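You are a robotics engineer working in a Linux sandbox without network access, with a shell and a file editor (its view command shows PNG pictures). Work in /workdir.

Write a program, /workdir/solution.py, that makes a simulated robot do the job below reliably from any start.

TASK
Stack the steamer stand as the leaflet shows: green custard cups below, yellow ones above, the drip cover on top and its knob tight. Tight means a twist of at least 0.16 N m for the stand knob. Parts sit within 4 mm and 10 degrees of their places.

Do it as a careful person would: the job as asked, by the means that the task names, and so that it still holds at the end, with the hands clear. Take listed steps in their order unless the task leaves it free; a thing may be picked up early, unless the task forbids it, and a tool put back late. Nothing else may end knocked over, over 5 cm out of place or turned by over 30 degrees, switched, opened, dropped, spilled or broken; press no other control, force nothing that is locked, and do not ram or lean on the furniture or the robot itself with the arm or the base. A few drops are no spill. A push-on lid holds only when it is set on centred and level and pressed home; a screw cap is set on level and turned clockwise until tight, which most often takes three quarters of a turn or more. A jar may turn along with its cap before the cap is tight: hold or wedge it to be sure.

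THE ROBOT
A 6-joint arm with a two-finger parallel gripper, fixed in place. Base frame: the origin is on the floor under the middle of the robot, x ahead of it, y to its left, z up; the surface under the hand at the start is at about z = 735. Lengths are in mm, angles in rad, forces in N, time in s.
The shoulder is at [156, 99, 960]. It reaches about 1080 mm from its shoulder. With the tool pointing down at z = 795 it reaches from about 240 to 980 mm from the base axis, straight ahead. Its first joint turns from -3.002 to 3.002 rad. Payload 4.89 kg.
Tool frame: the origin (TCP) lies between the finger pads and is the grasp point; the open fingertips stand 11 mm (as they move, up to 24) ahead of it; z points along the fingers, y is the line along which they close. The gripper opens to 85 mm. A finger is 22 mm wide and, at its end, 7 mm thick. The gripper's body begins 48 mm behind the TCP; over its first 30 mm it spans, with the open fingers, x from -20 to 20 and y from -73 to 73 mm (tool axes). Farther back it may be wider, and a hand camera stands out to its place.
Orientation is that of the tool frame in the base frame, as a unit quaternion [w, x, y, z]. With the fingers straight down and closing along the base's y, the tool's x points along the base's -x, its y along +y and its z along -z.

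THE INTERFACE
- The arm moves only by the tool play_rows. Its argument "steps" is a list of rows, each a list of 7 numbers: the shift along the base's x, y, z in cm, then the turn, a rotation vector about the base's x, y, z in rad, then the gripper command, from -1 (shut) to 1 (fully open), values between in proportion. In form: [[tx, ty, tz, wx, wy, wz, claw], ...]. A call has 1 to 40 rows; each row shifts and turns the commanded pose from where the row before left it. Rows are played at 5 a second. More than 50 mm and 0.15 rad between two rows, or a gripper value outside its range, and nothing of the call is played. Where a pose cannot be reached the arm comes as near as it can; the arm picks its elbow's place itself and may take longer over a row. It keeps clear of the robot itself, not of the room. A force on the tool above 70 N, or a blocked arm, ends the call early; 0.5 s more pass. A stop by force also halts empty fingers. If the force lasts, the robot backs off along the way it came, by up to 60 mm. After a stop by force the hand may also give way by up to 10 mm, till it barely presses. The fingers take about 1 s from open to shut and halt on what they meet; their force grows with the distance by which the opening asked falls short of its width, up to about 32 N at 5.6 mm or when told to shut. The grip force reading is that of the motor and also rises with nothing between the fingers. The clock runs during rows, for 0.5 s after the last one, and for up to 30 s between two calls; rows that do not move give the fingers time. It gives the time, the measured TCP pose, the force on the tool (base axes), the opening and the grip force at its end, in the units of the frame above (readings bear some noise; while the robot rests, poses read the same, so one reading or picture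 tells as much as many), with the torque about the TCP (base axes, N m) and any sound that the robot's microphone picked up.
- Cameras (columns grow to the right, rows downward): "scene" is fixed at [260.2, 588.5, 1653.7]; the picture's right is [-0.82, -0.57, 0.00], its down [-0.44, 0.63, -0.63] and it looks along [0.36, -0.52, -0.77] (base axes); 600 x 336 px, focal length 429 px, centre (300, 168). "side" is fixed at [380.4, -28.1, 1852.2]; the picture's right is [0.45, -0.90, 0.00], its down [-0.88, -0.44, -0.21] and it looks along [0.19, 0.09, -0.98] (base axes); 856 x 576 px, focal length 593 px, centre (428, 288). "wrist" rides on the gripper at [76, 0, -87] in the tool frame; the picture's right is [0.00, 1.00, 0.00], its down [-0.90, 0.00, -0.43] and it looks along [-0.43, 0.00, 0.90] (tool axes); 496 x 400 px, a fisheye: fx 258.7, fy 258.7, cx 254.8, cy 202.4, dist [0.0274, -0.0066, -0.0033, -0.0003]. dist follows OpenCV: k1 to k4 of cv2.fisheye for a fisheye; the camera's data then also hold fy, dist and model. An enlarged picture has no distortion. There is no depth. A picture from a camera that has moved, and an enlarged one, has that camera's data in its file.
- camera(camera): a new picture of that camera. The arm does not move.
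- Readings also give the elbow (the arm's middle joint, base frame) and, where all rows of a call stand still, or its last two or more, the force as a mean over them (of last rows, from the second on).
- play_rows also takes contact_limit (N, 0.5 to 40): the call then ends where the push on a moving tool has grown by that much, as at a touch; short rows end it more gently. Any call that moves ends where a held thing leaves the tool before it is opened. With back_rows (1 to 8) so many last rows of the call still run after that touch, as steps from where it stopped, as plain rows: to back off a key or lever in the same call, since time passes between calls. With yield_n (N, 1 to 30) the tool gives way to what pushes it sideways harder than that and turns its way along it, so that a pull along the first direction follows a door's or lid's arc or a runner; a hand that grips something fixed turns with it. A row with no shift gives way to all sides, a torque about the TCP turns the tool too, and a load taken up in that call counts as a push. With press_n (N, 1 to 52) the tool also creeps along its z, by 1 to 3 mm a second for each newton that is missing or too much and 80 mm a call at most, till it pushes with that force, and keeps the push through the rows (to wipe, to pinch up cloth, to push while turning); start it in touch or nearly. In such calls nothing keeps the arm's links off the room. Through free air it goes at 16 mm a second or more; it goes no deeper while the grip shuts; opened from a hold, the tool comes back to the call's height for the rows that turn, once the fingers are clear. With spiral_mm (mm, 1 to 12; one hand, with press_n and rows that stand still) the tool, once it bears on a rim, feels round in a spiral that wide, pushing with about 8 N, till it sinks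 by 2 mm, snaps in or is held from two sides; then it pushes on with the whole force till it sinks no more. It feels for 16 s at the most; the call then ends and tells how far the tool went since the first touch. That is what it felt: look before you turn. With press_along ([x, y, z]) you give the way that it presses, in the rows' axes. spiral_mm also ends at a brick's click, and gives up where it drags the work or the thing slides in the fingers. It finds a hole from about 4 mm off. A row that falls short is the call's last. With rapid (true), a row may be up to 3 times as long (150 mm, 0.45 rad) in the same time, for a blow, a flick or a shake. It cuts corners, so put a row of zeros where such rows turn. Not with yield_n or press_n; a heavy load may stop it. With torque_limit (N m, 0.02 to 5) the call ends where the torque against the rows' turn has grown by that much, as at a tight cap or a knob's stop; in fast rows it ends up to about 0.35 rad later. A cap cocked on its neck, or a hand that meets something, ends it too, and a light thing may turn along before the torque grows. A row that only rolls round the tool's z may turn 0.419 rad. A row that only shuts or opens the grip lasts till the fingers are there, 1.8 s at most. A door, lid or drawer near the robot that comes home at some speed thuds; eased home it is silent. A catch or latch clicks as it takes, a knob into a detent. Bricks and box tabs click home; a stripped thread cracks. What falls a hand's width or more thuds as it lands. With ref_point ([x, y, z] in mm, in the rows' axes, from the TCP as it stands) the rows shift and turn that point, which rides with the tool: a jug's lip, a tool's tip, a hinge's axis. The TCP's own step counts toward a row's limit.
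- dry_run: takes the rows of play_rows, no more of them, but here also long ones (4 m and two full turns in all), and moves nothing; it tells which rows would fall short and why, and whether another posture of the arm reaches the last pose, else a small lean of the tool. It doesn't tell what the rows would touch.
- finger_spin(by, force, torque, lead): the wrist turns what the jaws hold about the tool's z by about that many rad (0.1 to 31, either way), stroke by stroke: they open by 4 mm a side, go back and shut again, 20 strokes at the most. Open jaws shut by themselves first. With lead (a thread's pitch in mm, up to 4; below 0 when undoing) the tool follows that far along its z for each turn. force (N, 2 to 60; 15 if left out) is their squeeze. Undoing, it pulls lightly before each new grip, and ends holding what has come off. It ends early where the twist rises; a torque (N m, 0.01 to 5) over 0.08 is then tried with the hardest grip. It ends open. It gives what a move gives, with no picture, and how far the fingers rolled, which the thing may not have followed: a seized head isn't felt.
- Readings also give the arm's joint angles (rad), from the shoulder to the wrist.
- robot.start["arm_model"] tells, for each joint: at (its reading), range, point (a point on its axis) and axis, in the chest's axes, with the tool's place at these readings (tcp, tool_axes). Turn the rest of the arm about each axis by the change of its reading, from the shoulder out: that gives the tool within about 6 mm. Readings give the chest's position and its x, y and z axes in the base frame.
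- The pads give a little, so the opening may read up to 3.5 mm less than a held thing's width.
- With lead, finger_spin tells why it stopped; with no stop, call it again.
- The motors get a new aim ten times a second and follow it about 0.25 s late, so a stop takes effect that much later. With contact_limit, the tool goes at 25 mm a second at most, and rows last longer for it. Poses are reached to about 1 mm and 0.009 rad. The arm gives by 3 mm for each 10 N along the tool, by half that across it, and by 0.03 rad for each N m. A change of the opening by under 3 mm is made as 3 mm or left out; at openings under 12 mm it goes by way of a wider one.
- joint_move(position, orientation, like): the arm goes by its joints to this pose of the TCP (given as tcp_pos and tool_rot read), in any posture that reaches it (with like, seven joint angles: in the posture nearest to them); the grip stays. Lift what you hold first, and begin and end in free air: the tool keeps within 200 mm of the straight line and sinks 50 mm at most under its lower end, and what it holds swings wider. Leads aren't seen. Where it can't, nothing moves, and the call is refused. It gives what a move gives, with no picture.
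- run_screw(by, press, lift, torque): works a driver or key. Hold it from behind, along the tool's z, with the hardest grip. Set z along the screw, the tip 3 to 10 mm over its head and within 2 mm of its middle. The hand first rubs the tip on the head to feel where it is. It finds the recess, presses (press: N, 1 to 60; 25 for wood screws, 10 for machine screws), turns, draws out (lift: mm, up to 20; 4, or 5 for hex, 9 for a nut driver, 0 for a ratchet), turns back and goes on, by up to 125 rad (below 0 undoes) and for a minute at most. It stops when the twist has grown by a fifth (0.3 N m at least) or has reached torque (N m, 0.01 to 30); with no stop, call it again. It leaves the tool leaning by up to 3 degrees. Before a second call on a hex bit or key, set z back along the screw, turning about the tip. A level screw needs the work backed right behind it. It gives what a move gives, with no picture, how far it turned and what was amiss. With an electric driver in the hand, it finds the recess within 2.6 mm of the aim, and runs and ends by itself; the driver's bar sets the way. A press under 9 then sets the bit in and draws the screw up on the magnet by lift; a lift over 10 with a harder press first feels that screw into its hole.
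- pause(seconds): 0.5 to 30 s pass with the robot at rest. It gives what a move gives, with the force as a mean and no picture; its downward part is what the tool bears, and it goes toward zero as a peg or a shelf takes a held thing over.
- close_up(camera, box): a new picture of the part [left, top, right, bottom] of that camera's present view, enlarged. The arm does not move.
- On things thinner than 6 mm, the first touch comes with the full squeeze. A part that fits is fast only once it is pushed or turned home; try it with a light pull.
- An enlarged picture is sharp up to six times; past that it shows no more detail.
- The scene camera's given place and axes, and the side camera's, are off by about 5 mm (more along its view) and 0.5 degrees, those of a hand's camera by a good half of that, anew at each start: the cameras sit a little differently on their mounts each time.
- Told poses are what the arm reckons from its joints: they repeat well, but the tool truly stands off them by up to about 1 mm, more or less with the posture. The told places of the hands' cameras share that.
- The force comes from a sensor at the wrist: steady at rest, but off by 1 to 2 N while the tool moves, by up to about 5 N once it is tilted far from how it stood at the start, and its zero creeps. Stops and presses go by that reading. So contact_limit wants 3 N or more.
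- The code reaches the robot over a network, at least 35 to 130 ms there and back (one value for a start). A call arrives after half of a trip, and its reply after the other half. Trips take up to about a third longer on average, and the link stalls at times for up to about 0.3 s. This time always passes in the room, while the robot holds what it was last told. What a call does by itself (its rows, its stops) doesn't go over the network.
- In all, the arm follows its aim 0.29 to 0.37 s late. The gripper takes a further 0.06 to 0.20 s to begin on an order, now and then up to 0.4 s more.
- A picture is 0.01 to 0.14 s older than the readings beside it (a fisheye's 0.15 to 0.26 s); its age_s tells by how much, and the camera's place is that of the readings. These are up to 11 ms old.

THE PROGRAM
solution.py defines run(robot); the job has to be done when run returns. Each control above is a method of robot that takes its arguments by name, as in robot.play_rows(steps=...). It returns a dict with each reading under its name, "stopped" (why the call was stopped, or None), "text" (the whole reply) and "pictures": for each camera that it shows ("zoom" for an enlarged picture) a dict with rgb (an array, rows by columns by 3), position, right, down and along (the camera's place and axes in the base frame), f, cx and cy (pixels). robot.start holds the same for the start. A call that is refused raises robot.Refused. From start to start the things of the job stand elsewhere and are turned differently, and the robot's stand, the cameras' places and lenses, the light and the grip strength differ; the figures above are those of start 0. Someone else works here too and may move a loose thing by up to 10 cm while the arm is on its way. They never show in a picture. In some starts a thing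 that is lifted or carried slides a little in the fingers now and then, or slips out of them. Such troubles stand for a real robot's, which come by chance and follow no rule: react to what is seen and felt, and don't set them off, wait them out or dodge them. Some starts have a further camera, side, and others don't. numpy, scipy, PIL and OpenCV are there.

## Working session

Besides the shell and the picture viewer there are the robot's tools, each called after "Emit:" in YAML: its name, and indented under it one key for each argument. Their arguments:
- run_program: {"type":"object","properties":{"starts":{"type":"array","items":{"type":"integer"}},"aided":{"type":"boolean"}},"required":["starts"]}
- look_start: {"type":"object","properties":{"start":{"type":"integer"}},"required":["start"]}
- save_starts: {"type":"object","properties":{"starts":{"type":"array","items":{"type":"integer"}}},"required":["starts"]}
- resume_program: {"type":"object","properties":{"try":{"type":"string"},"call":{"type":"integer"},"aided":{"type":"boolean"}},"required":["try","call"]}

Start 0 reads:
time_s: 0.0
tcp_pos: [567.1, -304.8, 1025.8]
tool_rot: [0.0, 0.0, 1.0, 0.0]
ft_force: [0.0, 0.0, 0.0]
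moment: [0.0, 0.0, 0.0]
opening: 85.1
finger_force: 0.1
joint angles: [-0.77, 0.236, 0.0, 1.607, 1.843, 1.571, -0.77]
elbow: [136.0, -63.9, 1373.0]
chest position: [0.1, -0.1, 959.9]
chest axes: [[1.0, 0.0, 0.0], [0.0, 1.0, 0.0], [0.0, 0.0, 1.0]]
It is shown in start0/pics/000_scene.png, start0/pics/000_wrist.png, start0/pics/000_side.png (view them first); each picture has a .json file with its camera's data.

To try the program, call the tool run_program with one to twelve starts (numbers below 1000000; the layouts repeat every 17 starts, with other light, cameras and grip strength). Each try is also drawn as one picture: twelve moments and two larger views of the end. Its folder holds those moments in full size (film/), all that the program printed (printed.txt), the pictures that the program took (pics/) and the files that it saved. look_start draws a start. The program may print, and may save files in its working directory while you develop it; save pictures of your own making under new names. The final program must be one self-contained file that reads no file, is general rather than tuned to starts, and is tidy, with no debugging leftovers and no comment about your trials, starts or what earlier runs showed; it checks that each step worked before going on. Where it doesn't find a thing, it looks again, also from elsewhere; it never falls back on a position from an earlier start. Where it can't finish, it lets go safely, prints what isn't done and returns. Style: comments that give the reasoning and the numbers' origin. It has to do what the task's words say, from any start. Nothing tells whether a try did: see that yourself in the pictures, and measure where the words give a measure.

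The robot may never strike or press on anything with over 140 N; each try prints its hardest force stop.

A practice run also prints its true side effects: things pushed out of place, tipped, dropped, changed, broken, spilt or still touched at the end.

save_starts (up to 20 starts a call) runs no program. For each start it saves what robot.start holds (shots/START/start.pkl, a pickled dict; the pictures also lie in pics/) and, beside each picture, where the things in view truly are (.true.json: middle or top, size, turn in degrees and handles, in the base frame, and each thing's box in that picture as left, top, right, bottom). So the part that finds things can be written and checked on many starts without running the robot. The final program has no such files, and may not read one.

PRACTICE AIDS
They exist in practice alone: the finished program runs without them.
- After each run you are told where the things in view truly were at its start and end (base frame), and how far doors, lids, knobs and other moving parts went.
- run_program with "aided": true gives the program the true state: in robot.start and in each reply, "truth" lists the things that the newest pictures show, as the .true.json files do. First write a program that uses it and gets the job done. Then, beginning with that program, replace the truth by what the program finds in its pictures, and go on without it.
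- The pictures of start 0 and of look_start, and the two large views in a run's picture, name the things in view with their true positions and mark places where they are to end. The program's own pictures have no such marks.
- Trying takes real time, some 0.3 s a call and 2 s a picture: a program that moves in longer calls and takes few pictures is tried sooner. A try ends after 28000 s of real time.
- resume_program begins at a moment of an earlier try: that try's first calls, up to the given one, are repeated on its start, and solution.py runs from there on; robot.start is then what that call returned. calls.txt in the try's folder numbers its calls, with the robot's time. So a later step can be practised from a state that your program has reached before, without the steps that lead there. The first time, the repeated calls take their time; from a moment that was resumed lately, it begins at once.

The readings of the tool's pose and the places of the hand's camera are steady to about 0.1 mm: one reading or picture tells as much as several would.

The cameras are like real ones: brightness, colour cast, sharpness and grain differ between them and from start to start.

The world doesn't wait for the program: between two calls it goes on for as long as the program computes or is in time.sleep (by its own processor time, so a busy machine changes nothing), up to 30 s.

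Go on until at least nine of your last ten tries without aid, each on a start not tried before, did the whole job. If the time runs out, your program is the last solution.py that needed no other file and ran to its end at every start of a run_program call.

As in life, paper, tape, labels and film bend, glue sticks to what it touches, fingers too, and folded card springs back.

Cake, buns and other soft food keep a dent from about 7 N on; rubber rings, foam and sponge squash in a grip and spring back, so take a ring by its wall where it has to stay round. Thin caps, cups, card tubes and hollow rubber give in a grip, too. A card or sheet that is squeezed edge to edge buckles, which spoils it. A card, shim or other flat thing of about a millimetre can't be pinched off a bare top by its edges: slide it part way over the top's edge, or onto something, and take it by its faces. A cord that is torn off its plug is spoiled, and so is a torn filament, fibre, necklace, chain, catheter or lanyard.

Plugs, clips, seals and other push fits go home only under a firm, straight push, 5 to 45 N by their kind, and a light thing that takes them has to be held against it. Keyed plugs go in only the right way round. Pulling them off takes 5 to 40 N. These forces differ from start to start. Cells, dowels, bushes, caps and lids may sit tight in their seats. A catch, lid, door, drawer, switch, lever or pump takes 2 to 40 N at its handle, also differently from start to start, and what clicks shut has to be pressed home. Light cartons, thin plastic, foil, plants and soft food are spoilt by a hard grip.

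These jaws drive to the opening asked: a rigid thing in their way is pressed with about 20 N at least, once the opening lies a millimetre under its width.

```bash
cd /workdir; ls -laR . | head -50; cat start0/pics/*.json; nproc; free -g; python3 -c "import cv2, scipy, numpy; print(cv2.__version__, scipy.__version__, numpy.__version__)"
```

```text
.:
total 16
drwxr-xr-x  4 agent agent 4096 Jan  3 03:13 .
drwxr-xr-x 22 root  root  4096 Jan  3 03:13 ..
drwxr-xr-x  2 agent agent 4096 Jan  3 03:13 pics
drwxr-xr-x  3 agent agent 4096 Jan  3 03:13 start0

./pics:
total 8
drwxr-xr-x 2 agent agent 4096 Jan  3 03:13 .
drwxr-xr-x 4 agent agent 4096 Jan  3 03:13 ..

./start0:
total 12
drwxr-xr-x 3 agent agent 4096 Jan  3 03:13 .
drwxr-xr-x 4 agent agent 4096 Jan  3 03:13 ..
drwxr-xr-x 2 agent agent 4096 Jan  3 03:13 pics

./start0/pics:
total 1360
drwxr-xr-x 2 agent agent   4096 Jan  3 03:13 .
drwxr-xr-x 3 agent agent   4096 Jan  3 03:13 ..
-rw-r--r-- 1 agent agent    197 Jan  1  1970 000_scene.json
-rw-r--r-- 1 agent agent 334497 Jan  1  1970 000_scene.png
-rw-r--r-- 1 agent agent    195 Jan  1  1970 000_side.json
-rw-r--r-- 1 agent agent 744831 Jan  1  1970 000_side.png
-rw-r--r-- 1 agent agent    269 Jan  1  1970 000_wrist.json
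-rw-r--r-- 1 agent agent 287609 Jan  1  1970 000_wrist.png
{"position": [260.2, 588.5, 1653.7], "right": [-0.8192, -0.5735, 0.0], "down": [-0.4436, 0.6336, -0.6338], "along": [0.3635, -0.5192, -0.7735], "f": 429.1, "cx": 300.0, "cy": 168.0, "age_s": 0.064}{"position": [380.4, -28.1, 1852.2], "right": [0.4457, -0.8952, 0.0], "down": [-0.8758, -0.436, -0.2069], "along": [0.1852, 0.0922, -0.9784], "f": 592.7, "cx": 428.0, "cy": 288.0, "age_s": 0.091}{"position": [490.8, -303.5, 1113.0], "right": [-0.0015, 1.0, -0.0], "down": [0.9027, 0.0013, 0.4303], "along": [0.4303, 0.0007, -0.9027], "f": 258.7, "cx": 254.8, "cy": 202.4, "fy": 258.7, "dist": [0.0274, -0.0066, -0.0033, -0.0003], "model": "fisheye", "age_s": 0.17}2
               total        used        free      shared  buff/cache   available
Mem:               3           0           3           0           0           3
Swap:              0           0           0
4.12.0 1.16.1 2.3.5
```

View /workdir/start0/pics/000_scene.png

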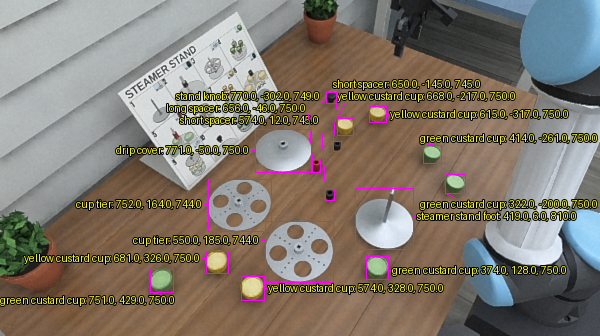

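View /workdir/start0/pics/000_wrist.png

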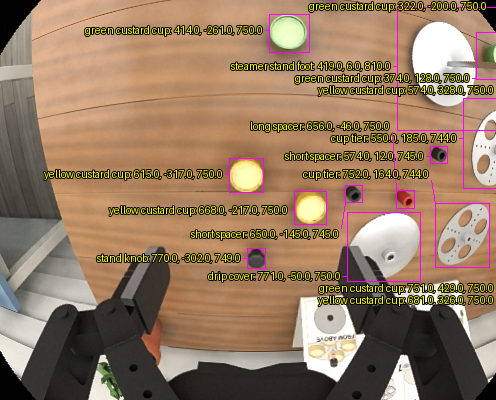

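View /workdir/start0/pics/000_side.png

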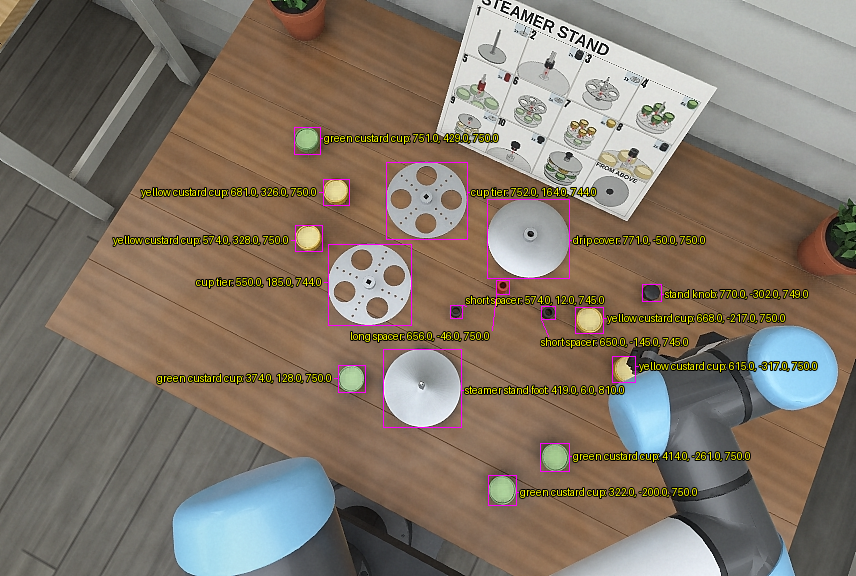

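Emit:
save_starts:
  starts: [0,1,2,3,4,5,6,7,8,9,10,11,12,13,14,15,16]

```text
shots/0: start.pkl, pics/000_scene.true.json, pics/000_wrist.true.json, pics/000_side.true.json
shots/1: start.pkl, pics/000_scene.true.json, pics/000_wrist.true.json, pics/000_side.true.json
shots/2: start.pkl, pics/000_scene.true.json, pics/000_wrist.true.json, pics/000_side.true.json
shots/3: start.pkl, pics/000_scene.true.json, pics/000_wrist.true.json, pics/000_side.true.json
shots/4: start.pkl, pics/000_scene.true.json, pics/000_wrist.true.json, pics/000_side.true.json
shots/5: start.pkl, pics/000_scene.true.json, pics/000_wrist.true.json, pics/000_side.true.json
shots/6: start.pkl, pics/000_scene.true.json, pics/000_wrist.true.json, pics/000_side.true.json
shots/7: start.pkl, pics/000_scene.true.json, pics/000_wrist.true.json, pics/000_side.true.json
shots/8: start.pkl, pics/000_scene.true.json, pics/000_wrist.true.json, pics/000_side.true.json
shots/9: start.pkl, pics/000_scene.true.json, pics/000_wrist.true.json, pics/000_side.true.json
shots/10: start.pkl, pics/000_scene.true.json, pics/000_wrist.true.json, pics/000_side.true.json
shots/11: start.pkl, pics/000_scene.true.json, pics/000_wrist.true.json, pics/000_side.true.json
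shots/12: start.pkl, pics/000_scene.true.json, pics/000_wrist.true.json, pics/000_side.true.json
shots/13: start.pkl, pics/000_scene.true.json, pics/000_wrist.true.json, pics/000_side.true.json
shots/14: start.pkl, pics/000_scene.true.json, pics/000_wrist.true.json, pics/000_side.true.json
shots/15: start.pkl, pics/000_scene.true.json, pics/000_wrist.true.json, pics/000_side.true.json
shots/16: start.pkl, pics/000_scene.true.json, pics/000_wrist.true.json, pics/000_side.true.json
```

```bash
cd /workdir; ls -R shots | head -40; cat shots/0/pics/*side*.true.json
```

```text
shots:
0
1
10
11
12
13
14
15
16
2
3
4
5
6
7
8
9

shots/0:
pics
start.pkl

shots/0/pics:
000_scene.json
000_scene.png
000_scene.true.json
000_side.json
000_side.png
000_side.true.json
000_wrist.json
000_wrist.png
000_wrist.true.json

shots/1:
pics
start.pkl

shots/1/pics:
000_scene.json
{"time_s": 0.0, "things": [{"name": "steamer stand foot", "centre": [419.0, 6.0, 810.0], "size": [143.0, 143.0, 151.0], "yaw": 3.0, "tilt": 0, "foot_top_z": [735.0, 885.0], "box": [383, 349, 461, 427]}, {"name": "short spacer", "centre": [574.0, 12.0, 745.0], "size": [22.0, 22.0, 20.0], "yaw": 64.0, "tilt": 0, "foot_top_z": [735.0, 755.0], "box": [450, 305, 462, 318]}, {"name": "cup tier", "centre": [550.0, 185.0, 744.0], "size": [160.0, 160.0, 18.0], "yaw": -90.0, "tilt": 0, "foot_top_z": [735.0, 753.0], "box": [328, 244, 411, 325]}, {"name": "green custard cup", "centre": [751.0, 429.0, 750.0], "size": [48.0, 48.0, 30.0], "yaw": 85.0, "tilt": 0, "foot_top_z": [735.0, 765.0], "box": [294, 127, 320, 154]}, {"name": "green custard cup", "centre": [374.0, 128.0, 750.0], "size": [48.0, 48.0, 30.0], "yaw": 171.0, "tilt": 0, "foot_top_z": [735.0, 765.0], "box": [338, 365, 365, 392]}, {"name": "green custard cup", "centre":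 [322.0, -200.0, 750.0], "size": [48.0, 48.0, 30.0], "yaw": 66.0, "tilt": 0, "foot_top_z": [735.0, 765.0], "box": [488, 475, 516, 505]}, {"name": "green custard cup", "centre": [414.0, -261.0, 750.0], "size": [48.0, 48.0, 30.0], "yaw": 9.0, "tilt": 0, "foot_top_z": [735.0, 765.0], "box": [540, 443, 569, 471]}, {"name": "long spacer", "centre": [656.0, -46.0, 750.0], "size": [22.0, 22.0, 30.0], "yaw": -2.0, "tilt": 0, "foot_top_z": [735.0, 765.0], "box": [496, 280, 509, 294]}, {"name": "cup tier", "centre": [752.0, 164.0, 744.0], "size": [160.0, 160.0, 18.0], "yaw": -19.0, "tilt": 0, "foot_top_z": [735.0, 753.0], "box": [386, 162, 467, 239]}, {"name": "yellow custard cup", "centre": [681.0, 326.0, 750.0], "size": [48.0, 48.0, 30.0], "yaw": -10.0, "tilt": 0, "foot_top_z": [735.0, 765.0], "box": [323, 179, 349, 205]}, {"name": "yellow custard cup", "centre": [574.0, 328.0, 750.0], "size": [48.0, 48.0, 30.0], "yaw": -179.0, "tilt": 0, "foot_top_z": [735.0, 765.0], "box": [295, 225, 322, 251]}, {"name": "yellow custard cup", "centre": [668.0, -217.0, 750.0], "size": [48.0, 48.0, 30.0], "yaw": -106.0, "tilt": 0, "foot_top_z": [735.0, 765.0], "box": [575, 307, 603, 333]}, {"name": "yellow custard cup", "centre": [615.0, -317.0, 750.0], "size": [48.0, 48.0, 30.0], "yaw": 46.0, "tilt": 0, "foot_top_z": [735.0, 765.0], "box": [612, 356, 635, 382]}, {"name": "short spacer", "centre": [650.0, -145.0, 745.0], "size": [22.0, 22.0, 20.0], "yaw": -53.0, "tilt": 0, "foot_top_z": [735.0, 755.0], "box": [541, 306, 555, 319]}, {"name": "drip cover", "centre": [771.0, -50.0, 750.0], "size": [160.0, 160.0, 30.0], "yaw": -173.0, "tilt": 0, "foot_top_z": [735.0, 765.0], "box": [487, 199, 569, 278]}, {"name": "stand knob", "centre": [770.0, -302.0, 749.0], "size": [32.0, 32.0, 29.0], "yaw": 90.0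, "tilt": 0, "foot_top_z": [735.0, 764.0], "box": [642, 284, 661, 301]}]}
```

```bash
cd /workdir; cat > /tmp/a.py <<'E'
import pickle,json,numpy as np
for s in range(17):
    d=pickle.load(open(f'shots/{s}/start.pkl','rb'))
    if s==0:
        for k,v in d.items():
            if k!='pictures': print(k,v)
    print(s,d['tcp_pos'],d['tool_rot'],{k:(v['rgb'].shape,np.round(v['position']).tolist(),round(v['f'])) for k,v in d['pictures'].items()})
    T={}
    for c in d['pictures']:
        for t in json.load(open(f'shots/{s}/pics/000_{c}.true.json'))['things']:
            T[(t['name'],tuple(t['centre']))]=t
    for k in sorted(T): print('    ',k[0],k[1],T[k]['size'],T[k]['yaw'],T[k]['foot_top_z']) if s in(1,2,3) or 'cup' not in k[0] or 'tier' in k[0] else None
E
python3 /tmp/a.py
```

```text
stopped None
text time_s: 0.0
tcp_pos: [567.1, -304.8, 1025.8]
tool_rot: [0.0, 0.0, 1.0, 0.0]
ft_force: [0.0, 0.0, 0.0]
moment: [0.0, 0.0, 0.0]
opening: 85.1
finger_force: 0.1
joint angles: [-0.77, 0.236, 0.0, 1.607, 1.843, 1.571, -0.77]
elbow: [136.0, -63.9, 1373.0]
chest position: [0.1, -0.1, 959.9]
chest axes: [[1.0, 0.0, 0.0], [0.0, 1.0, 0.0], [0.0, 0.0, 1.0]]
time_s 0.0
tcp_pos [567.1, -304.8, 1025.8]
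tool_rot [0.0, 0.0, 1.0, 0.0]
ft_force [0.0, 0.0, 0.0]
moment [0.0, 0.0, 0.0]
opening 85.1
finger_force 0.1
joint angles [-0.77, 0.236, 0.0, 1.607, 1.843, 1.571, -0.77]
elbow [136.0, -63.9, 1373.0]
chest position [0.1, -0.1, 959.9]
chest axes [[1.0, 0.0, 0.0], [0.0, 1.0, 0.0], [0.0, 0.0, 1.0]]
arm_model {'at': [-0.76969, 0.23492, 0.0, 1.60832, 1.84307, 1.57097, -0.76952], 'range': [[-2.96706, 2.96706], [-1.65806, 1.95477], [0.0, 0.0], [0.03491, 2.86234], [-1.15192, 4.76475], [-2.96706, 2.96706], [-3.05433, 3.05433]], 'point': [[60.0, 0.0, 0.0], [156.0, 99.1, 0.0], [156.0, 99.1, 0.0], [135.9, -63.8, 413.3], [407.0, -326.5, 307.9], [495.4, -235.3, 307.9], [567.2, -304.9, 207.9]], 'axis': [[0.0, 0.0, 1.0], [0.6959, 0.7182, 0.0], [0.0, 0.0, 0.0], [0.6959, 0.7182, 0.0], [-0.6959, -0.7182, 0.0], [-0.7182, 0.6959, 0.0001], [-0.0001, 0.0, -1.0]], 'slides': [False, False, False, False, False, False, False], 'tcp': [567.2, -304.9, 65.8], 'tool_axes': [[-1.0, 0.0001, 0.0001], [0.0001, 1.0, 0.0], [-0.0001, 0.0, -1.0]]}
0 [567.1, -304.8, 1025.8] [0.0, 0.0, 1.0, 0.0] {'scene': ((336, 600, 3), [260.0, 588.0, 1654.0], 429), 'wrist': ((400, 496, 3), [491.0, -304.0, 1113.0], 259), 'side': ((576, 856, 3), [380.0, -28.0, 1852.0], 593)}
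     cup tier (550.0, 185.0, 744.0) [160.0, 160.0, 18.0] -90.0 [735.0, 753.0]
     cup tier (752.0, 164.0, 744.0) [160.0, 160.0, 18.0] -19.0 [735.0, 753.0]
     drip cover (771.0, -50.0, 750.0) [160.0, 160.0, 30.0] -173.0 [735.0, 765.0]
     long spacer (656.0, -46.0, 750.0) [22.0, 22.0, 30.0] -2.0 [735.0, 765.0]
     short spacer (574.0, 12.0, 745.0) [22.0, 22.0, 20.0] 64.0 [735.0, 755.0]
     short spacer (650.0, -145.0, 745.0) [22.0, 22.0, 20.0] -53.0 [735.0, 755.0]
     stand knob (770.0, -302.0, 749.0) [32.0, 32.0, 29.0] 90.0 [735.0, 764.0]
     steamer stand foot (419.0, 6.0, 810.0) [143.0, 143.0, 151.0] 3.0 [735.0, 885.0]
1 [394.2, 458.4, 1066.0] [0.0, 0.0, 1.0, 0.0] {'scene': ((336, 600, 3), [969.0, -559.0, 1742.0], 462), 'wrist': ((400, 496, 3), [318.0, 460.0, 1153.0], 259), 'side': ((576, 856, 3), [276.0, 178.0, 2217.0], 791)}
     cup tier (341.0, 391.0, 744.0) [160.0, 160.0, 18.0] -176.0 [735.0, 753.0]
     cup tier (481.0, 651.0, 744.0) [160.0, 160.0, 18.0] -31.0 [735.0, 753.0]
     drip cover (826.0, 412.0, 750.0) [160.0, 160.0, 30.0] -44.0 [735.0, 765.0]
     green custard cup (227.0, 652.0, 750.0) [48.0, 48.0, 30.0] 24.0 [735.0, 765.0]
     green custard cup (361.0, 853.0, 750.0) [48.0, 48.0, 30.0] 45.0 [735.0, 765.0]
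     green custard cup (688.0, 275.0, 750.0) [48.0, 48.0, 30.0] -137.0 [735.0, 765.0]
     green custard cup (946.0, 215.0, 750.0) [48.0, 48.0, 30.0] -119.0 [735.0, 765.0]
     long spacer (688.0, 681.0, 750.0) [22.0, 22.0, 30.0] -88.0 [735.0, 765.0]
     short spacer (630.0, 395.0, 745.0) [22.0, 22.0, 20.0] -115.0 [735.0, 755.0]
     short spacer (833.0, 250.0, 745.0) [22.0, 22.0, 20.0] 141.0 [735.0, 755.0]
     stand knob (461.0, 215.0, 749.0) [32.0, 32.0, 29.0] 14.0 [735.0, 764.0]
     steamer stand foot (673.0, 519.0, 810.0) [143.0, 143.0, 151.0] 38.0 [735.0, 885.0]
     yellow custard cup (238.0, 548.0, 750.0) [48.0, 48.0, 30.0] 142.0 [735.0, 765.0]
     yellow custard cup (450.0, 880.0, 750.0) [48.0, 48.0, 30.0] -61.0 [735.0, 765.0]
     yellow custard cup (718.0, 146.0, 750.0) [48.0, 48.0, 30.0] 68.0 [735.0, 765.0]
     yellow custard cup (916.0, 305.0, 750.0) [48.0, 48.0, 30.0] -163.0 [735.0, 765.0]
2 [453.7, -187.6, 1042.1] [0.0, 0.0, 1.0, -0.001] {'scene': ((336, 600, 3), [205.0, 760.0, 1497.0], 402), 'wrist': ((400, 496, 3), [377.0, -186.0, 1129.0], 259), 'side': ((576, 856, 3), [296.0, 215.0, 1861.0], 607)}
     cup tier (441.0, 193.0, 744.0) [160.0, 160.0, 18.0] 93.0 [735.0, 753.0]
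     cup tier (726.0, 165.0, 744.0) [160.0, 160.0, 18.0] -98.0 [735.0, 753.0]
     drip cover (758.0, -109.0, 750.0) [160.0, 160.0, 30.0] -86.0 [735.0, 765.0]
     green custard cup (399.0, -152.0, 750.0) [48.0, 48.0, 30.0] 76.0 [735.0, 765.0]
     green custard cup (516.0, 398.0, 750.0) [48.0, 48.0, 30.0] -30.0 [735.0, 765.0]
     green custard cup (588.0, -291.0, 750.0) [48.0, 48.0, 30.0] -6.0 [735.0, 765.0]
     green custard cup (778.0, 456.0, 750.0) [48.0, 48.0, 30.0] -100.0 [735.0, 765.0]
     long spacer (823.0, 19.0, 750.0) [22.0, 22.0, 30.0] -33.0 [735.0, 765.0]
     short spacer (617.0, -404.0, 745.0) [22.0, 22.0, 20.0] -36.0 [735.0, 755.0]
     short spacer (669.0, 40.0, 745.0) [22.0, 22.0, 20.0] 148.0 [735.0, 755.0]
     stand knob (513.0, -214.0, 749.0) [32.0, 32.0, 29.0] -91.0 [735.0, 764.0]
     steamer stand foot (481.0, 2.0, 810.0) [143.0, 143.0, 151.0] 104.0 [735.0, 885.0]
     yellow custard cup (433.0, 328.0, 750.0) [48.0, 48.0, 30.0] 157.0 [735.0, 765.0]
     yellow custard cup (631.0, 424.0, 750.0) [48.0, 48.0, 30.0] -144.0 [735.0, 765.0]
     yellow custard cup (709.0, -275.0, 750.0) [48.0, 48.0, 30.0] 96.0 [735.0, 765.0]
     yellow custard cup (814.0, -271.0, 750.0) [48.0, 48.0, 30.0] -23.0 [735.0, 765.0]
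3 [555.4, 72.6, 1028.3] [0.0, 0.0, 1.0, 0.0] {'scene': ((336, 600, 3), [-568.0, 577.0, 1766.0], 462), 'wrist': ((400, 496, 3), [479.0, 74.0, 1116.0], 259), 'side': ((576, 856, 3), [458.0, 123.0, 1922.0], 671)}
     cup tier (272.0, 369.0, 744.0) [160.0, 160.0, 18.0] 46.0 [735.0, 753.0]
     cup tier (516.0, 622.0, 744.0) [160.0, 160.0, 18.0] -45.0 [735.0, 753.0]
     drip cover (759.0, 342.0, 750.0) [160.0, 160.0, 30.0] -58.0 [735.0, 765.0]
     green custard cup (227.0, 641.0, 750.0) [48.0, 48.0, 30.0] -110.0 [735.0, 765.0]
     green custard cup (367.0, 500.0, 750.0) [48.0, 48.0, 30.0] 166.0 [735.0, 765.0]
     green custard cup (557.0, 239.0, 750.0) [48.0, 48.0, 30.0] 111.0 [735.0, 765.0]
     green custard cup (872.0, 72.0, 750.0) [48.0, 48.0, 30.0] 149.0 [735.0, 765.0]
     long spacer (468.0, 267.0, 750.0) [22.0, 22.0, 30.0] 179.0 [735.0, 765.0]
     short spacer (626.0, 156.0, 745.0) [22.0, 22.0, 20.0] 169.0 [735.0, 755.0]
     short spacer (894.0, 259.0, 745.0) [22.0, 22.0, 20.0] -8.0 [735.0, 755.0]
     stand knob (742.0, 54.0, 749.0) [32.0, 32.0, 29.0] -41.0 [735.0, 764.0]
     steamer stand foot (549.0, 402.0, 810.0) [143.0, 143.0, 151.0] -46.0 [735.0, 885.0]
     yellow custard cup (84.0, 438.0, 750.0) [48.0, 48.0, 30.0] -134.0 [735.0, 765.0]
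     yellow custard cup (301.0, 737.0, 750.0) [48.0, 48.0, 30.0] -114.0 [735.0, 765.0]
     yellow custard cup (428.0, 206.0, 750.0) [48.0, 48.0, 30.0] -11.0 [735.0, 765.0]
     yellow custard cup (533.0, 118.0, 750.0) [48.0, 48.0, 30.0] -62.0 [735.0, 765.0]
4 [261.1, 369.6, 1029.2] [0.001, -0.001, 1.0, 0.0] {'scene': ((336, 600, 3), [565.0, -209.0, 1489.0], 376), 'wrist': ((400, 496, 3), [185.0, 371.0, 1116.0], 259), 'side': ((576, 856, 3), [461.0, 30.0, 2112.0], 791)}
     cup tier (270.0, 606.0, 744.0) [160.0, 160.0, 18.0] -46.0 [735.0, 753.0]
     cup tier (400.0, 750.0, 744.0) [160.0, 160.0, 18.0] -44.0 [735.0, 753.0]
     drip cover (696.0, 518.0, 750.0) [160.0, 160.0, 30.0] 126.0 [735.0, 765.0]
     long spacer (490.0, 286.0, 750.0) [22.0, 22.0, 30.0] 140.0 [735.0, 765.0]
     short spacer (369.0, 519.0, 745.0) [22.0, 22.0, 20.0] 18.0 [735.0, 755.0]
     short spacer (509.0, 348.0, 745.0) [22.0, 22.0, 20.0] 112.0 [735.0, 755.0]
     stand knob (448.0, 401.0, 749.0) [32.0, 32.0, 29.0] 19.0 [735.0, 764.0]
     steamer stand foot (571.0, 655.0, 810.0) [143.0, 143.0, 151.0] -50.0 [735.0, 885.0]
5 [223.1, 433.1, 1062.7] [0.0, 0.0, 1.0, 0.0] {'scene': ((336, 600, 3), [789.0, -533.0, 1680.0], 462), 'wrist': ((400, 496, 3), [146.0, 434.0, 1150.0], 259), 'side': ((576, 856, 3), [90.0, 367.0, 2179.0], 791)}
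     cup tier (374.0, 618.0, 744.0) [160.0, 160.0, 18.0] -47.0 [735.0, 753.0]
     cup tier (501.0, 763.0, 744.0) [160.0, 160.0, 18.0] -47.0 [735.0, 753.0]
     drip cover (762.0, 495.0, 750.0) [160.0, 160.0, 30.0] -43.0 [735.0, 765.0]
     long spacer (423.0, 476.0, 750.0) [22.0, 22.0, 30.0] 131.0 [735.0, 765.0]
     short spacer (485.0, 412.0, 745.0) [22.0, 22.0, 20.0] -77.0 [735.0, 755.0]
     short spacer (644.0, 444.0, 745.0) [22.0, 22.0, 20.0] 22.0 [735.0, 755.0]
     stand knob (587.0, 391.0, 749.0) [32.0, 32.0, 29.0] -169.0 [735.0, 764.0]
     steamer stand foot (558.0, 554.0, 810.0) [143.0, 143.0, 151.0] -46.0 [735.0, 885.0]
6 [596.6, -36.1, 1028.9] [0.0, 0.0, 1.0, 0.0] {'scene': ((336, 600, 3), [274.0, 564.0, 1495.0], 426), 'wrist': ((400, 496, 3), [520.0, -34.0, 1116.0], 259), 'side': ((576, 856, 3), [297.0, -521.0, 2135.0], 791)}
     cup tier (534.0, 80.0, 744.0) [160.0, 160.0, 18.0] -93.0 [735.0, 753.0]
     cup tier (736.0, 104.0, 744.0) [160.0, 160.0, 18.0] -74.0 [735.0, 753.0]
     drip cover (677.0, -276.0, 750.0) [160.0, 160.0, 30.0] -91.0 [735.0, 765.0]
     long spacer (645.0, -425.0, 750.0) [22.0, 22.0, 30.0] 29.0 [735.0, 765.0]
     short spacer (391.0, -226.0, 745.0) [22.0, 22.0, 20.0] 65.0 [735.0, 755.0]
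     short spacer (547.0, -481.0, 745.0) [22.0, 22.0, 20.0] -20.0 [735.0, 755.0]
     stand knob (398.0, -332.0, 749.0) [32.0, 32.0, 29.0] 14.0 [735.0, 764.0]
     steamer stand foot (630.0, -100.0, 810.0) [143.0, 143.0, 151.0] -90.0 [735.0, 885.0]
7 [558.0, -55.1, 1052.6] [0.0, 0.0, 1.0, 0.0] {'scene': ((336, 600, 3), [-204.0, 572.0, 1687.0], 332), 'wrist': ((400, 496, 3), [482.0, -54.0, 1140.0], 259), 'side': ((576, 856, 3), [309.0, 341.0, 1896.0], 654)}
     cup tier (176.0, 425.0, 744.0) [160.0, 160.0, 18.0] 96.0 [735.0, 753.0]
     cup tier (461.0, 669.0, 744.0) [160.0, 160.0, 18.0] -39.0 [735.0, 753.0]
     drip cover (668.0, 363.0, 750.0) [160.0, 160.0, 30.0] 70.0 [735.0, 765.0]
     long spacer (510.0, 166.0, 750.0) [22.0, 22.0, 30.0] -16.0 [735.0, 765.0]
     short spacer (371.0, 496.0, 745.0) [22.0, 22.0, 20.0] 23.0 [735.0, 755.0]
     short spacer (460.0, 457.0, 745.0) [22.0, 22.0, 20.0] -8.0 [735.0, 755.0]
     stand knob (440.0, 143.0, 749.0) [32.0, 32.0, 29.0] 69.0 [735.0, 764.0]
     steamer stand foot (401.0, 334.0, 810.0) [143.0, 143.0, 151.0] -48.0 [735.0, 885.0]
8 [530.7, 89.1, 1067.4] [0.0, 0.0, 1.0, 0.0] {'scene': ((336, 600, 3), [-374.0, 754.0, 1901.0], 461), 'wrist': ((400, 496, 3), [454.0, 90.0, 1155.0], 259), 'side': ((576, 856, 3), [366.0, 182.0, 1847.0], 610)}
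     cup tier (259.0, 395.0, 744.0) [160.0, 160.0, 18.0] 19.0 [735.0, 753.0]
     cup tier (407.0, 717.0, 744.0) [160.0, 160.0, 18.0] 134.0 [735.0, 753.0]
     drip cover (646.0, 417.0, 750.0) [160.0, 160.0, 30.0] -46.0 [735.0, 765.0]
     long spacer (401.0, 145.0, 750.0) [22.0, 22.0, 30.0] -25.0 [735.0, 765.0]
     short spacer (551.0, 337.0, 745.0) [22.0, 22.0, 20.0] 92.0 [735.0, 755.0]
     short spacer (610.0, 564.0, 745.0) [22.0, 22.0, 20.0] -6.0 [735.0, 755.0]
     stand knob (837.0, 253.0, 749.0) [32.0, 32.0, 29.0] 83.0 [735.0, 764.0]
     steamer stand foot (465.0, 525.0, 810.0) [143.0, 143.0, 151.0] -45.0 [735.0, 885.0]
9 [35.3, 594.1, 1085.3] [0.0, 0.0, 1.0, 0.0] {'scene': ((336, 600, 3), [583.0, -289.0, 1970.0], 462), 'wrist': ((400, 496, 3), [-41.0, 596.0, 1173.0], 259), 'side': ((576, 856, 3), [220.0, 339.0, 1828.0], 739)}
     cup tier (313.0, 618.0, 744.0) [160.0, 160.0, 18.0] -45.0 [735.0, 753.0]
     cup tier (463.0, 725.0, 744.0) [160.0, 160.0, 18.0] -45.0 [735.0, 753.0]
     drip cover (718.0, 475.0, 750.0) [160.0, 160.0, 30.0] -48.0 [735.0, 765.0]
     long spacer (721.0, 174.0, 750.0) [22.0, 22.0, 30.0] 30.0 [735.0, 765.0]
     short spacer (387.0, 396.0, 745.0) [22.0, 22.0, 20.0] 158.0 [735.0, 755.0]
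     short spacer (615.0, 359.0, 745.0) [22.0, 22.0, 20.0] -10.0 [735.0, 755.0]
     stand knob (466.0, 335.0, 749.0) [32.0, 32.0, 29.0] -173.0 [735.0, 764.0]
     steamer stand foot (556.0, 570.0, 810.0) [143.0, 143.0, 151.0] -48.0 [735.0, 885.0]
10 [185.2, 505.1, 984.8] [0.0, 0.001, 1.0, 0.001] {'scene': ((336, 600, 3), [580.0, -593.0, 1753.0], 462), 'wrist': ((400, 496, 3), [109.0, 507.0, 1072.0], 259), 'side': ((576, 856, 3), [284.0, 358.0, 1834.0], 630)}
     cup tier (302.0, 369.0, 744.0) [160.0, 160.0, 18.0] 72.0 [735.0, 753.0]
     cup tier (556.0, 660.0, 744.0) [160.0, 160.0, 18.0] 55.0 [735.0, 753.0]
     drip cover (783.0, 378.0, 750.0) [160.0, 160.0, 30.0] -47.0 [735.0, 765.0]
     long spacer (438.0, 268.0, 750.0) [22.0, 22.0, 30.0] 27.0 [735.0, 765.0]
     short spacer (830.0, 156.0, 745.0) [22.0, 22.0, 20.0] 94.0 [735.0, 755.0]
     short spacer (901.0, 327.0, 745.0) [22.0, 22.0, 20.0] -159.0 [735.0, 755.0]
     stand knob (774.0, 180.0, 749.0) [32.0, 32.0, 29.0] -60.0 [735.0, 764.0]
     steamer stand foot (586.0, 432.0, 810.0) [143.0, 143.0, 151.0] -45.0 [735.0, 885.0]
11 [423.0, -106.5, 990.3] [0.0, 0.0, 1.0, 0.0] {'scene': ((336, 600, 3), [882.0, -554.0, 1716.0], 331), 'wrist': ((400, 496, 3), [347.0, -105.0, 1078.0], 259), 'side': ((576, 856, 3), [70.0, -244.0, 2145.0], 791)}
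     cup tier (425.0, 53.0, 744.0) [160.0, 160.0, 18.0] 127.0 [735.0, 753.0]
     cup tier (714.0, 41.0, 744.0) [160.0, 160.0, 18.0] 162.0 [735.0, 753.0]
     drip cover (702.0, -179.0, 750.0) [160.0, 160.0, 30.0] -180.0 [735.0, 765.0]
     long spacer (429.0, -290.0, 750.0) [22.0, 22.0, 30.0] -177.0 [735.0, 765.0]
     short spacer (716.0, -326.0, 745.0) [22.0, 22.0, 20.0] 108.0 [735.0, 755.0]
     short spacer (855.0, -124.0, 745.0) [22.0, 22.0, 20.0] 111.0 [735.0, 755.0]
     stand knob (550.0, -538.0, 749.0) [32.0, 32.0, 29.0] 15.0 [735.0, 764.0]
     steamer stand foot (450.0, -171.0, 810.0) [143.0, 143.0, 151.0] 162.0 [735.0, 885.0]
12 [644.6, -9.0, 1023.6] [0.0, -0.001, 1.0, 0.0] {'scene': ((336, 600, 3), [-335.0, 844.0, 1698.0], 462), 'wrist': ((400, 496, 3), [568.0, -8.0, 1111.0], 259), 'side': ((576, 856, 3), [445.0, 323.0, 1856.0], 569)}
     cup tier (358.0, 386.0, 744.0) [160.0, 160.0, 18.0] -138.0 [735.0, 753.0]
     cup tier (520.0, 640.0, 744.0) [160.0, 160.0, 18.0] -52.0 [735.0, 753.0]
     drip cover (991.0, 322.0, 750.0) [160.0, 160.0, 30.0] -171.0 [735.0, 765.0]
     long spacer (929.0, 175.0, 750.0) [22.0, 22.0, 30.0] 33.0 [735.0, 765.0]
     short spacer (711.0, 610.0, 745.0) [22.0, 22.0, 20.0] 73.0 [735.0, 755.0]
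     short spacer (729.0, 176.0, 745.0) [22.0, 22.0, 20.0] 94.0 [735.0, 755.0]
     stand knob (616.0, 270.0, 749.0) [32.0, 32.0, 29.0] 109.0 [735.0, 764.0]
     steamer stand foot (700.0, 458.0, 810.0) [143.0, 143.0, 151.0] 35.0 [735.0, 885.0]
13 [157.9, -482.8, 1069.7] [0.0, 0.0, 1.0, -0.001] {'scene': ((336, 600, 3), [219.0, 463.0, 1404.0], 462), 'wrist': ((400, 496, 3), [82.0, -481.0, 1157.0], 259), 'side': ((576, 856, 3), [227.0, -411.0, 1882.0], 668)}
     cup tier (500.0, -207.0, 744.0) [160.0, 160.0, 18.0] -93.0 [735.0, 753.0]
     cup tier (765.0, -299.0, 744.0) [160.0, 160.0, 18.0] 96.0 [735.0, 753.0]
     drip cover (666.0, -602.0, 750.0) [160.0, 160.0, 30.0] 86.0 [735.0, 765.0]
     long spacer (620.0, -373.0, 750.0) [22.0, 22.0, 30.0] 130.0 [735.0, 765.0]
     short spacer (349.0, -720.0, 745.0) [22.0, 22.0, 20.0] 106.0 [735.0, 755.0]
     short spacer (659.0, -724.0, 745.0) [22.0, 22.0, 20.0] 141.0 [735.0, 755.0]
     stand knob (532.0, -683.0, 749.0) [32.0, 32.0, 29.0] -93.0 [735.0, 764.0]
     steamer stand foot (440.0, -405.0, 810.0) [143.0, 143.0, 151.0] 106.0 [735.0, 885.0]
14 [134.0, 528.1, 979.7] [0.0, 0.0, 1.0, 0.0] {'scene': ((336, 600, 3), [578.0, -530.0, 1927.0], 462), 'wrist': ((400, 496, 3), [58.0, 530.0, 1067.0], 259), 'side': ((576, 856, 3), [243.0, 376.0, 1886.0], 769)}
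     cup tier (368.0, 490.0, 744.0) [160.0, 160.0, 18.0] -46.0 [735.0, 753.0]
     cup tier (470.0, 651.0, 744.0) [160.0, 160.0, 18.0] -50.0 [735.0, 753.0]
     drip cover (715.0, 395.0, 750.0) [160.0, 160.0, 30.0] -52.0 [735.0, 765.0]
     long spacer (610.0, 511.0, 750.0) [22.0, 22.0, 30.0] -149.0 [735.0, 765.0]
     short spacer (524.0, 77.0, 745.0) [22.0, 22.0, 20.0] 136.0 [735.0, 755.0]
     short spacer (575.0, 464.0, 745.0) [22.0, 22.0, 20.0] 135.0 [735.0, 755.0]
     stand knob (776.0, 154.0, 749.0) [32.0, 32.0, 29.0] -40.0 [735.0, 764.0]
     steamer stand foot (489.0, 364.0, 810.0) [143.0, 143.0, 151.0] -133.0 [735.0, 885.0]
15 [425.9, -172.2, 1050.3] [-0.001, 0.002, 1.0, 0.001] {'scene': ((336, 600, 3), [-28.0, 807.0, 1732.0], 462), 'wrist': ((400, 496, 3), [350.0, -171.0, 1138.0], 259), 'side': ((576, 856, 3), [360.0, -194.0, 1842.0], 536)}
     cup tier (392.0, 104.0, 744.0) [160.0, 160.0, 18.0] -121.0 [735.0, 753.0]
     cup tier (747.0, 193.0, 744.0) [160.0, 160.0, 18.0] 176.0 [735.0, 753.0]
     drip cover (687.0, -181.0, 750.0) [160.0, 160.0, 30.0] -97.0 [735.0, 765.0]
     long spacer (596.0, -362.0, 750.0) [22.0, 22.0, 30.0] -2.0 [735.0, 765.0]
     short spacer (696.0, -308.0, 745.0) [22.0, 22.0, 20.0] 133.0 [735.0, 755.0]
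     short spacer (921.0, -231.0, 745.0) [22.0, 22.0, 20.0] 32.0 [735.0, 755.0]
     stand knob (534.0, -329.0, 749.0) [32.0, 32.0, 29.0] -141.0 [735.0, 764.0]
     steamer stand foot (636.0, -3.0, 810.0) [143.0, 143.0, 151.0] -92.0 [735.0, 885.0]
16 [113.4, 625.7, 1052.0] [0.001, 0.0, 1.0, 0.0] {'scene': ((336, 600, 3), [683.0, -66.0, 1622.0], 307), 'wrist': ((400, 496, 3), [37.0, 627.0, 1139.0], 259), 'side': ((576, 856, 3), [704.0, 429.0, 2180.0], 791)}
     cup tier (289.0, 333.0, 744.0) [160.0, 160.0, 18.0] 32.0 [735.0, 753.0]
     cup tier (378.0, 660.0, 744.0) [160.0, 160.0, 18.0] -37.0 [735.0, 753.0]
     drip cover (646.0, 480.0, 750.0) [160.0, 160.0, 30.0] -45.0 [735.0, 765.0]
     long spacer (541.0, 616.0, 750.0) [22.0, 22.0, 30.0] 34.0 [735.0, 765.0]
     short spacer (595.0, 608.0, 745.0) [22.0, 22.0, 20.0] -29.0 [735.0, 755.0]
     short spacer (719.0, 323.0, 745.0) [22.0, 22.0, 20.0] -54.0 [735.0, 755.0]
     stand knob (489.0, 61.0, 749.0) [32.0, 32.0, 29.0] -150.0 [735.0, 764.0]
     steamer stand foot (230.0, 554.0, 810.0) [143.0, 143.0, 151.0] -42.0 [735.0, 885.0]
```

```bash
cd /workdir; cat > solution.py <<'E'
import numpy as np
from PIL import Image
def run(robot):
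    print(dir(robot))
    def cu(cam,box,name):
        r=robot.close_up(camera=cam,box=box)
        p=r['pictures']['zoom']
        print(name,p['rgb'].shape,{k:v for k,v in p.items() if k!='rgb'},r['time_s'] if 'time_s' in r else None)
        Image.fromarray(p['rgb']).save(name+'.png')
    cu('side',[435,0,725,225],'z_leaf')
    cu('side',[440,0,580,110],'z_leaf1')
    cu('side',[570,30,720,150],'z_leaf2')
    cu('side',[435,80,585,200],'z_leaf3')
    cu('side',[540,110,690,225],'z_leaf4')
    cu('scene',[110,5,290,195],'z_leafs')
    cu('side',[320,235,420,335],'z_tier')
    cu('scene',[340,175,430,260],'z_foot')
    cu('scene',[250,85,400,210],'z_small')
    cu('scene',[200,170,340,305],'z_tiers')
E
```

```text
(no output)
```

Emit:
run_program:
  starts: [0]

```text
start 0: the program ran to its end; ended at 3 s after 10 calls; force stops 0; side effects: none; picture: runs/002_start0/film.png
truly, at the start (base frame, mm): steamer stand foot middle [419.0, 6.0, 810.0], turned 3.0 degrees; short spacer middle [574.0, 12.0, 745.0], turned 64.0 degrees; cup tier middle [550.0, 185.0, 744.0], turned -90.0 degrees; green custard cup middle [751.0, 429.0, 750.0], turned 85.0 degrees; green custard cup middle [374.0, 128.0, 750.0], turned 171.0 degrees; green custard cup middle [322.0, -200.0, 750.0], turned 66.0 degrees; green custard cup middle [414.0, -261.0, 750.0], turned 9.0 degrees; long spacer middle [656.0, -46.0, 750.0], turned -2.0 degrees; cup tier middle [752.0, 164.0, 744.0], turned -19.0 degrees; yellow custard cup middle [681.0, 326.0, 750.0], turned -10.0 degrees; yellow custard cup middle [574.0, 328.0, 750.0], turned -179.0 degrees; yellow custard cup middle [668.0, -217.0, 750.0], turned -106.0 degrees; yellow custard cup middle [615.0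, -317.0, 750.0], turned 46.0 degrees; short spacer middle [650.0, -145.0, 745.0], turned -53.0 degrees; drip cover middle [771.0, -50.0, 750.0], turned -173.0 degrees; stand knob middle [770.0, -302.0, 749.0], turned 90.0 degrees
truly, at the end (base frame, mm): steamer stand foot middle [419.0, 6.0, 810.0], turned 3.0 degrees; short spacer middle [574.0, 12.0, 745.0], turned 64.0 degrees; cup tier middle [550.0, 185.0, 744.0], turned -90.0 degrees; green custard cup middle [751.0, 429.0, 750.0], turned 85.0 degrees; green custard cup middle [374.0, 128.0, 750.0], turned 171.0 degrees; green custard cup middle [322.0, -200.0, 750.0], turned 66.0 degrees; green custard cup middle [414.0, -261.0, 750.0], turned 9.0 degrees; long spacer middle [656.0, -46.0, 750.0], turned -2.0 degrees; cup tier middle [752.0, 164.0, 744.0], turned -19.0 degrees; yellow custard cup middle [681.0, 326.0, 750.0], turned -10.0 degrees; yellow custard cup middle [574.0, 328.0, 750.0], turned -179.0 degrees; yellow custard cup middle [668.0, -217.0, 750.0], turned -106.0 degrees; yellow custard cup middle [615.0, -317.0, 750.0], turned 46.0 degrees; short spacer middle [650.0, -145.0, 745.0], turned -53.0 degrees; drip cover middle [771.0, -50.0, 750.0], turned -173.0 degrees; stand knob middle [770.0, -302.0, 749.0], turned 90.0 degrees
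wn': array([-0.8758, -0.436 , -0.2069]), 'along': array([ 0.1852,  0.0922, -0.9784]), 'f': 1517.2, 'cx': 38.9, 'cy': 737.3, 'age_s': 0.115} None
z_leaf1 (576, 856, 3) {'position': array([ 380.4,  -28.1, 1852.2]), 'right': array([ 0.4457, -0.8952,  0.    ]), 'down': array([-0.8758, -0.436 , -0.2069]), 'along': array([ 0.1852,  0.0922, -0.9784]), 'f': 3103.5, 'cx': -1.4, 'cy': 1508.1, 'age_s': 0.085} None
z_leaf2 (576, 856, 3) {'position': array([ 380.4,  -28.1, 1852.2]), 'right': array([ 0.4457, -0.8952,  0.    ]), 'down': array([-0.8758, -0.436 , -0.2069]), 'along': array([ 0.1852,  0.0922, -0.9784]), 'f': 2844.8, 'cx': -613.6, 'cy': 1238.4, 'age_s': 0.112} None
z_leaf3 (576, 856, 3) {'position': array([ 380.4,  -28.1, 1852.2]), 'right': array([ 0.4457, -0.8952,  0.    ]), 'down': array([-0.8758, -0.436 , -0.2069]), 'along': array([ 0.1852,  0.0922, -0.9784]), 'f': 2844.8, 'cx': 34.4, 'cy': 998.4, 'age_s': 0.113} None
z_leaf4 (576, 856, 3) {'position': array([ 380.4,  -28.1, 1852.2]), 'right': array([ 0.4457, -0.8952,  0.    ]), 'down': array([-0.8758, -0.436 , -0.2069]), 'along': array([ 0.1852,  0.0922, -0.9784]), 'f': 2968.5, 'cx': -508.6, 'cy': 891.5, 'age_s': 0.053} None
z_leafs (336, 600, 3) {'position': array([ 260.2,  588.5, 1653.7]), 'right': array([-0.8192, -0.5735,  0.    ]), 'down': array([-0.4436,  0.6336, -0.6338]), 'along': array([ 0.3635, -0.5192, -0.7735]), 'f': 758.8, 'cx': 476.8, 'cy': 288.3, 'age_s': 0.11} None
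z_tier (576, 856, 3) {'position': array([ 380.4,  -28.1, 1852.2]), 'right': array([ 0.4457, -0.8952,  0.    ]), 'down': array([-0.8758, -0.436 , -0.2069]), 'along': array([ 0.1852,  0.0922, -0.9784]), 'f': 3413.8, 'cx': 762.1, 'cy': 305.3, 'age_s': 0.091} None
z_foot (336, 600, 3) {'position': array([ 260.2,  588.5, 1653.7]), 'right': array([-0.8192, -0.5735,  0.    ]), 'down': array([-0.4436,  0.6336, -0.6338]), 'along': array([ 0.3635, -0.5192, -0.7735]), 'f': 1696.1, 'cx': -36.0, 'cy': -27.7, 'age_s': 0.101} None
z_small (336, 600, 3) {'position': array([ 260.2,  588.5, 1653.7]), 'right': array([-0.8192, -0.5735,  0.    ]), 'down': array([-0.4436,  0.6336, -0.6338]), 'along': array([ 0.3635, -0.5192, -0.7735]), 'f': 1153.4, 'cx': 232.8, 'cy': 223.1, 'age_s': 0.095} None
z_tiers (336, 600, 3) {'position': array([ 260.2,  588.5, 1653.7]), 'right': array([-0.8192, -0.5735,  0.    ]), 'down': array([-0.4436,  0.6336, -0.6338]), 'along': array([ 0.3635, -0.5192, -0.7735]), 'f': 1067.9, 'cx': 374.7, 'cy': -5.0, 'age_s': 0.068} None
```

```bash
cd /workdir; ls -R runs/002_start0; cat runs/002_start0/printed.txt | head -3; cat runs/002_start0/calls.txt
```

```text
runs/002_start0:
calls.txt
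film
film.png
pics
printed.txt
solution.py
z_foot.png
z_leaf.png
z_leaf1.png
z_leaf2.png
z_leaf3.png
z_leaf4.png
z_leafs.png
z_small.png
z_tier.png
z_tiers.png

runs/002_start0/film:
00_0s.png
01_0s.png
02_0s.png
03_0s.png
04_0s.png
05_0s.png
06_3s.png
07_3s.png
08_3s.png
09_3s.png
10_3s.png
11_3s.png

runs/002_start0/pics:
000_scene.json
000_scene.png
000_side.json
000_side.png
000_wrist.json
000_wrist.png
001_zoom.json
001_zoom.png
002_zoom.json
002_zoom.png
003_zoom.json
003_zoom.png
004_zoom.json
004_zoom.png
005_zoom.json
005_zoom.png
006_zoom.json
006_zoom.png
007_zoom.json
007_zoom.png
008_zoom.json
008_zoom.png
009_zoom.json
009_zoom.png
010_zoom.json
010_zoom.png
['Refused', '__class__', '__copy__', '__deepcopy__', '__delattr__', '__dict__', '__dir__', '__doc__', '__eq__', '__firstlineno__', '__format__', '__ge__', '__getattr__', '__getattribute__', '__getstate__', '__gt__', '__hash__', '__init__', '__init_subclass__', '__le__', '__lt__', '__module__', '__ne__', '__new__', '__reduce__', '__reduce_ex__', '__repr__', '__setattr__', '__sizeof__', '__static_attributes__', '__str__', '__subclasshook__', '__weakref__', '_answer', '_n', 'start']
z_leaf (576, 856, 3) {'position': array([ 380.4,  -28.1, 1852.2]), 'right': array([ 0.4457, -0.8952,  0.    ]), 'down': array([-0.8758, -0.436 , -0.2069]), 'along': array([ 0.1852,  0.0922, -0.9784]), 'f': 1517.2, 'cx': 38.9, 'cy': 737.3, 'age_s': 0.115} None
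z_leaf1 (576, 856, 3) {'position': array([ 380.4,  -28.1, 1852.2]), 'right': array([ 0.4457, -0.8952,  0.    ]), 'down': array([-0.8758, -0.436 , -0.2069]), 'along': array([ 0.1852,  0.0922, -0.9784]), 'f': 3103.5, 'cx': -1.4, 'cy': 1508.1, 'age_s': 0.085} None
1 0.1 s close_up
2 0.5 s close_up
3 0.8 s close_up
4 1.2 s close_up
5 1.6 s close_up
6 1.9 s close_up
7 2.1 s close_up
8 2.5 s close_up
9 2.8 s close_up
10 3.0 s close_up
```

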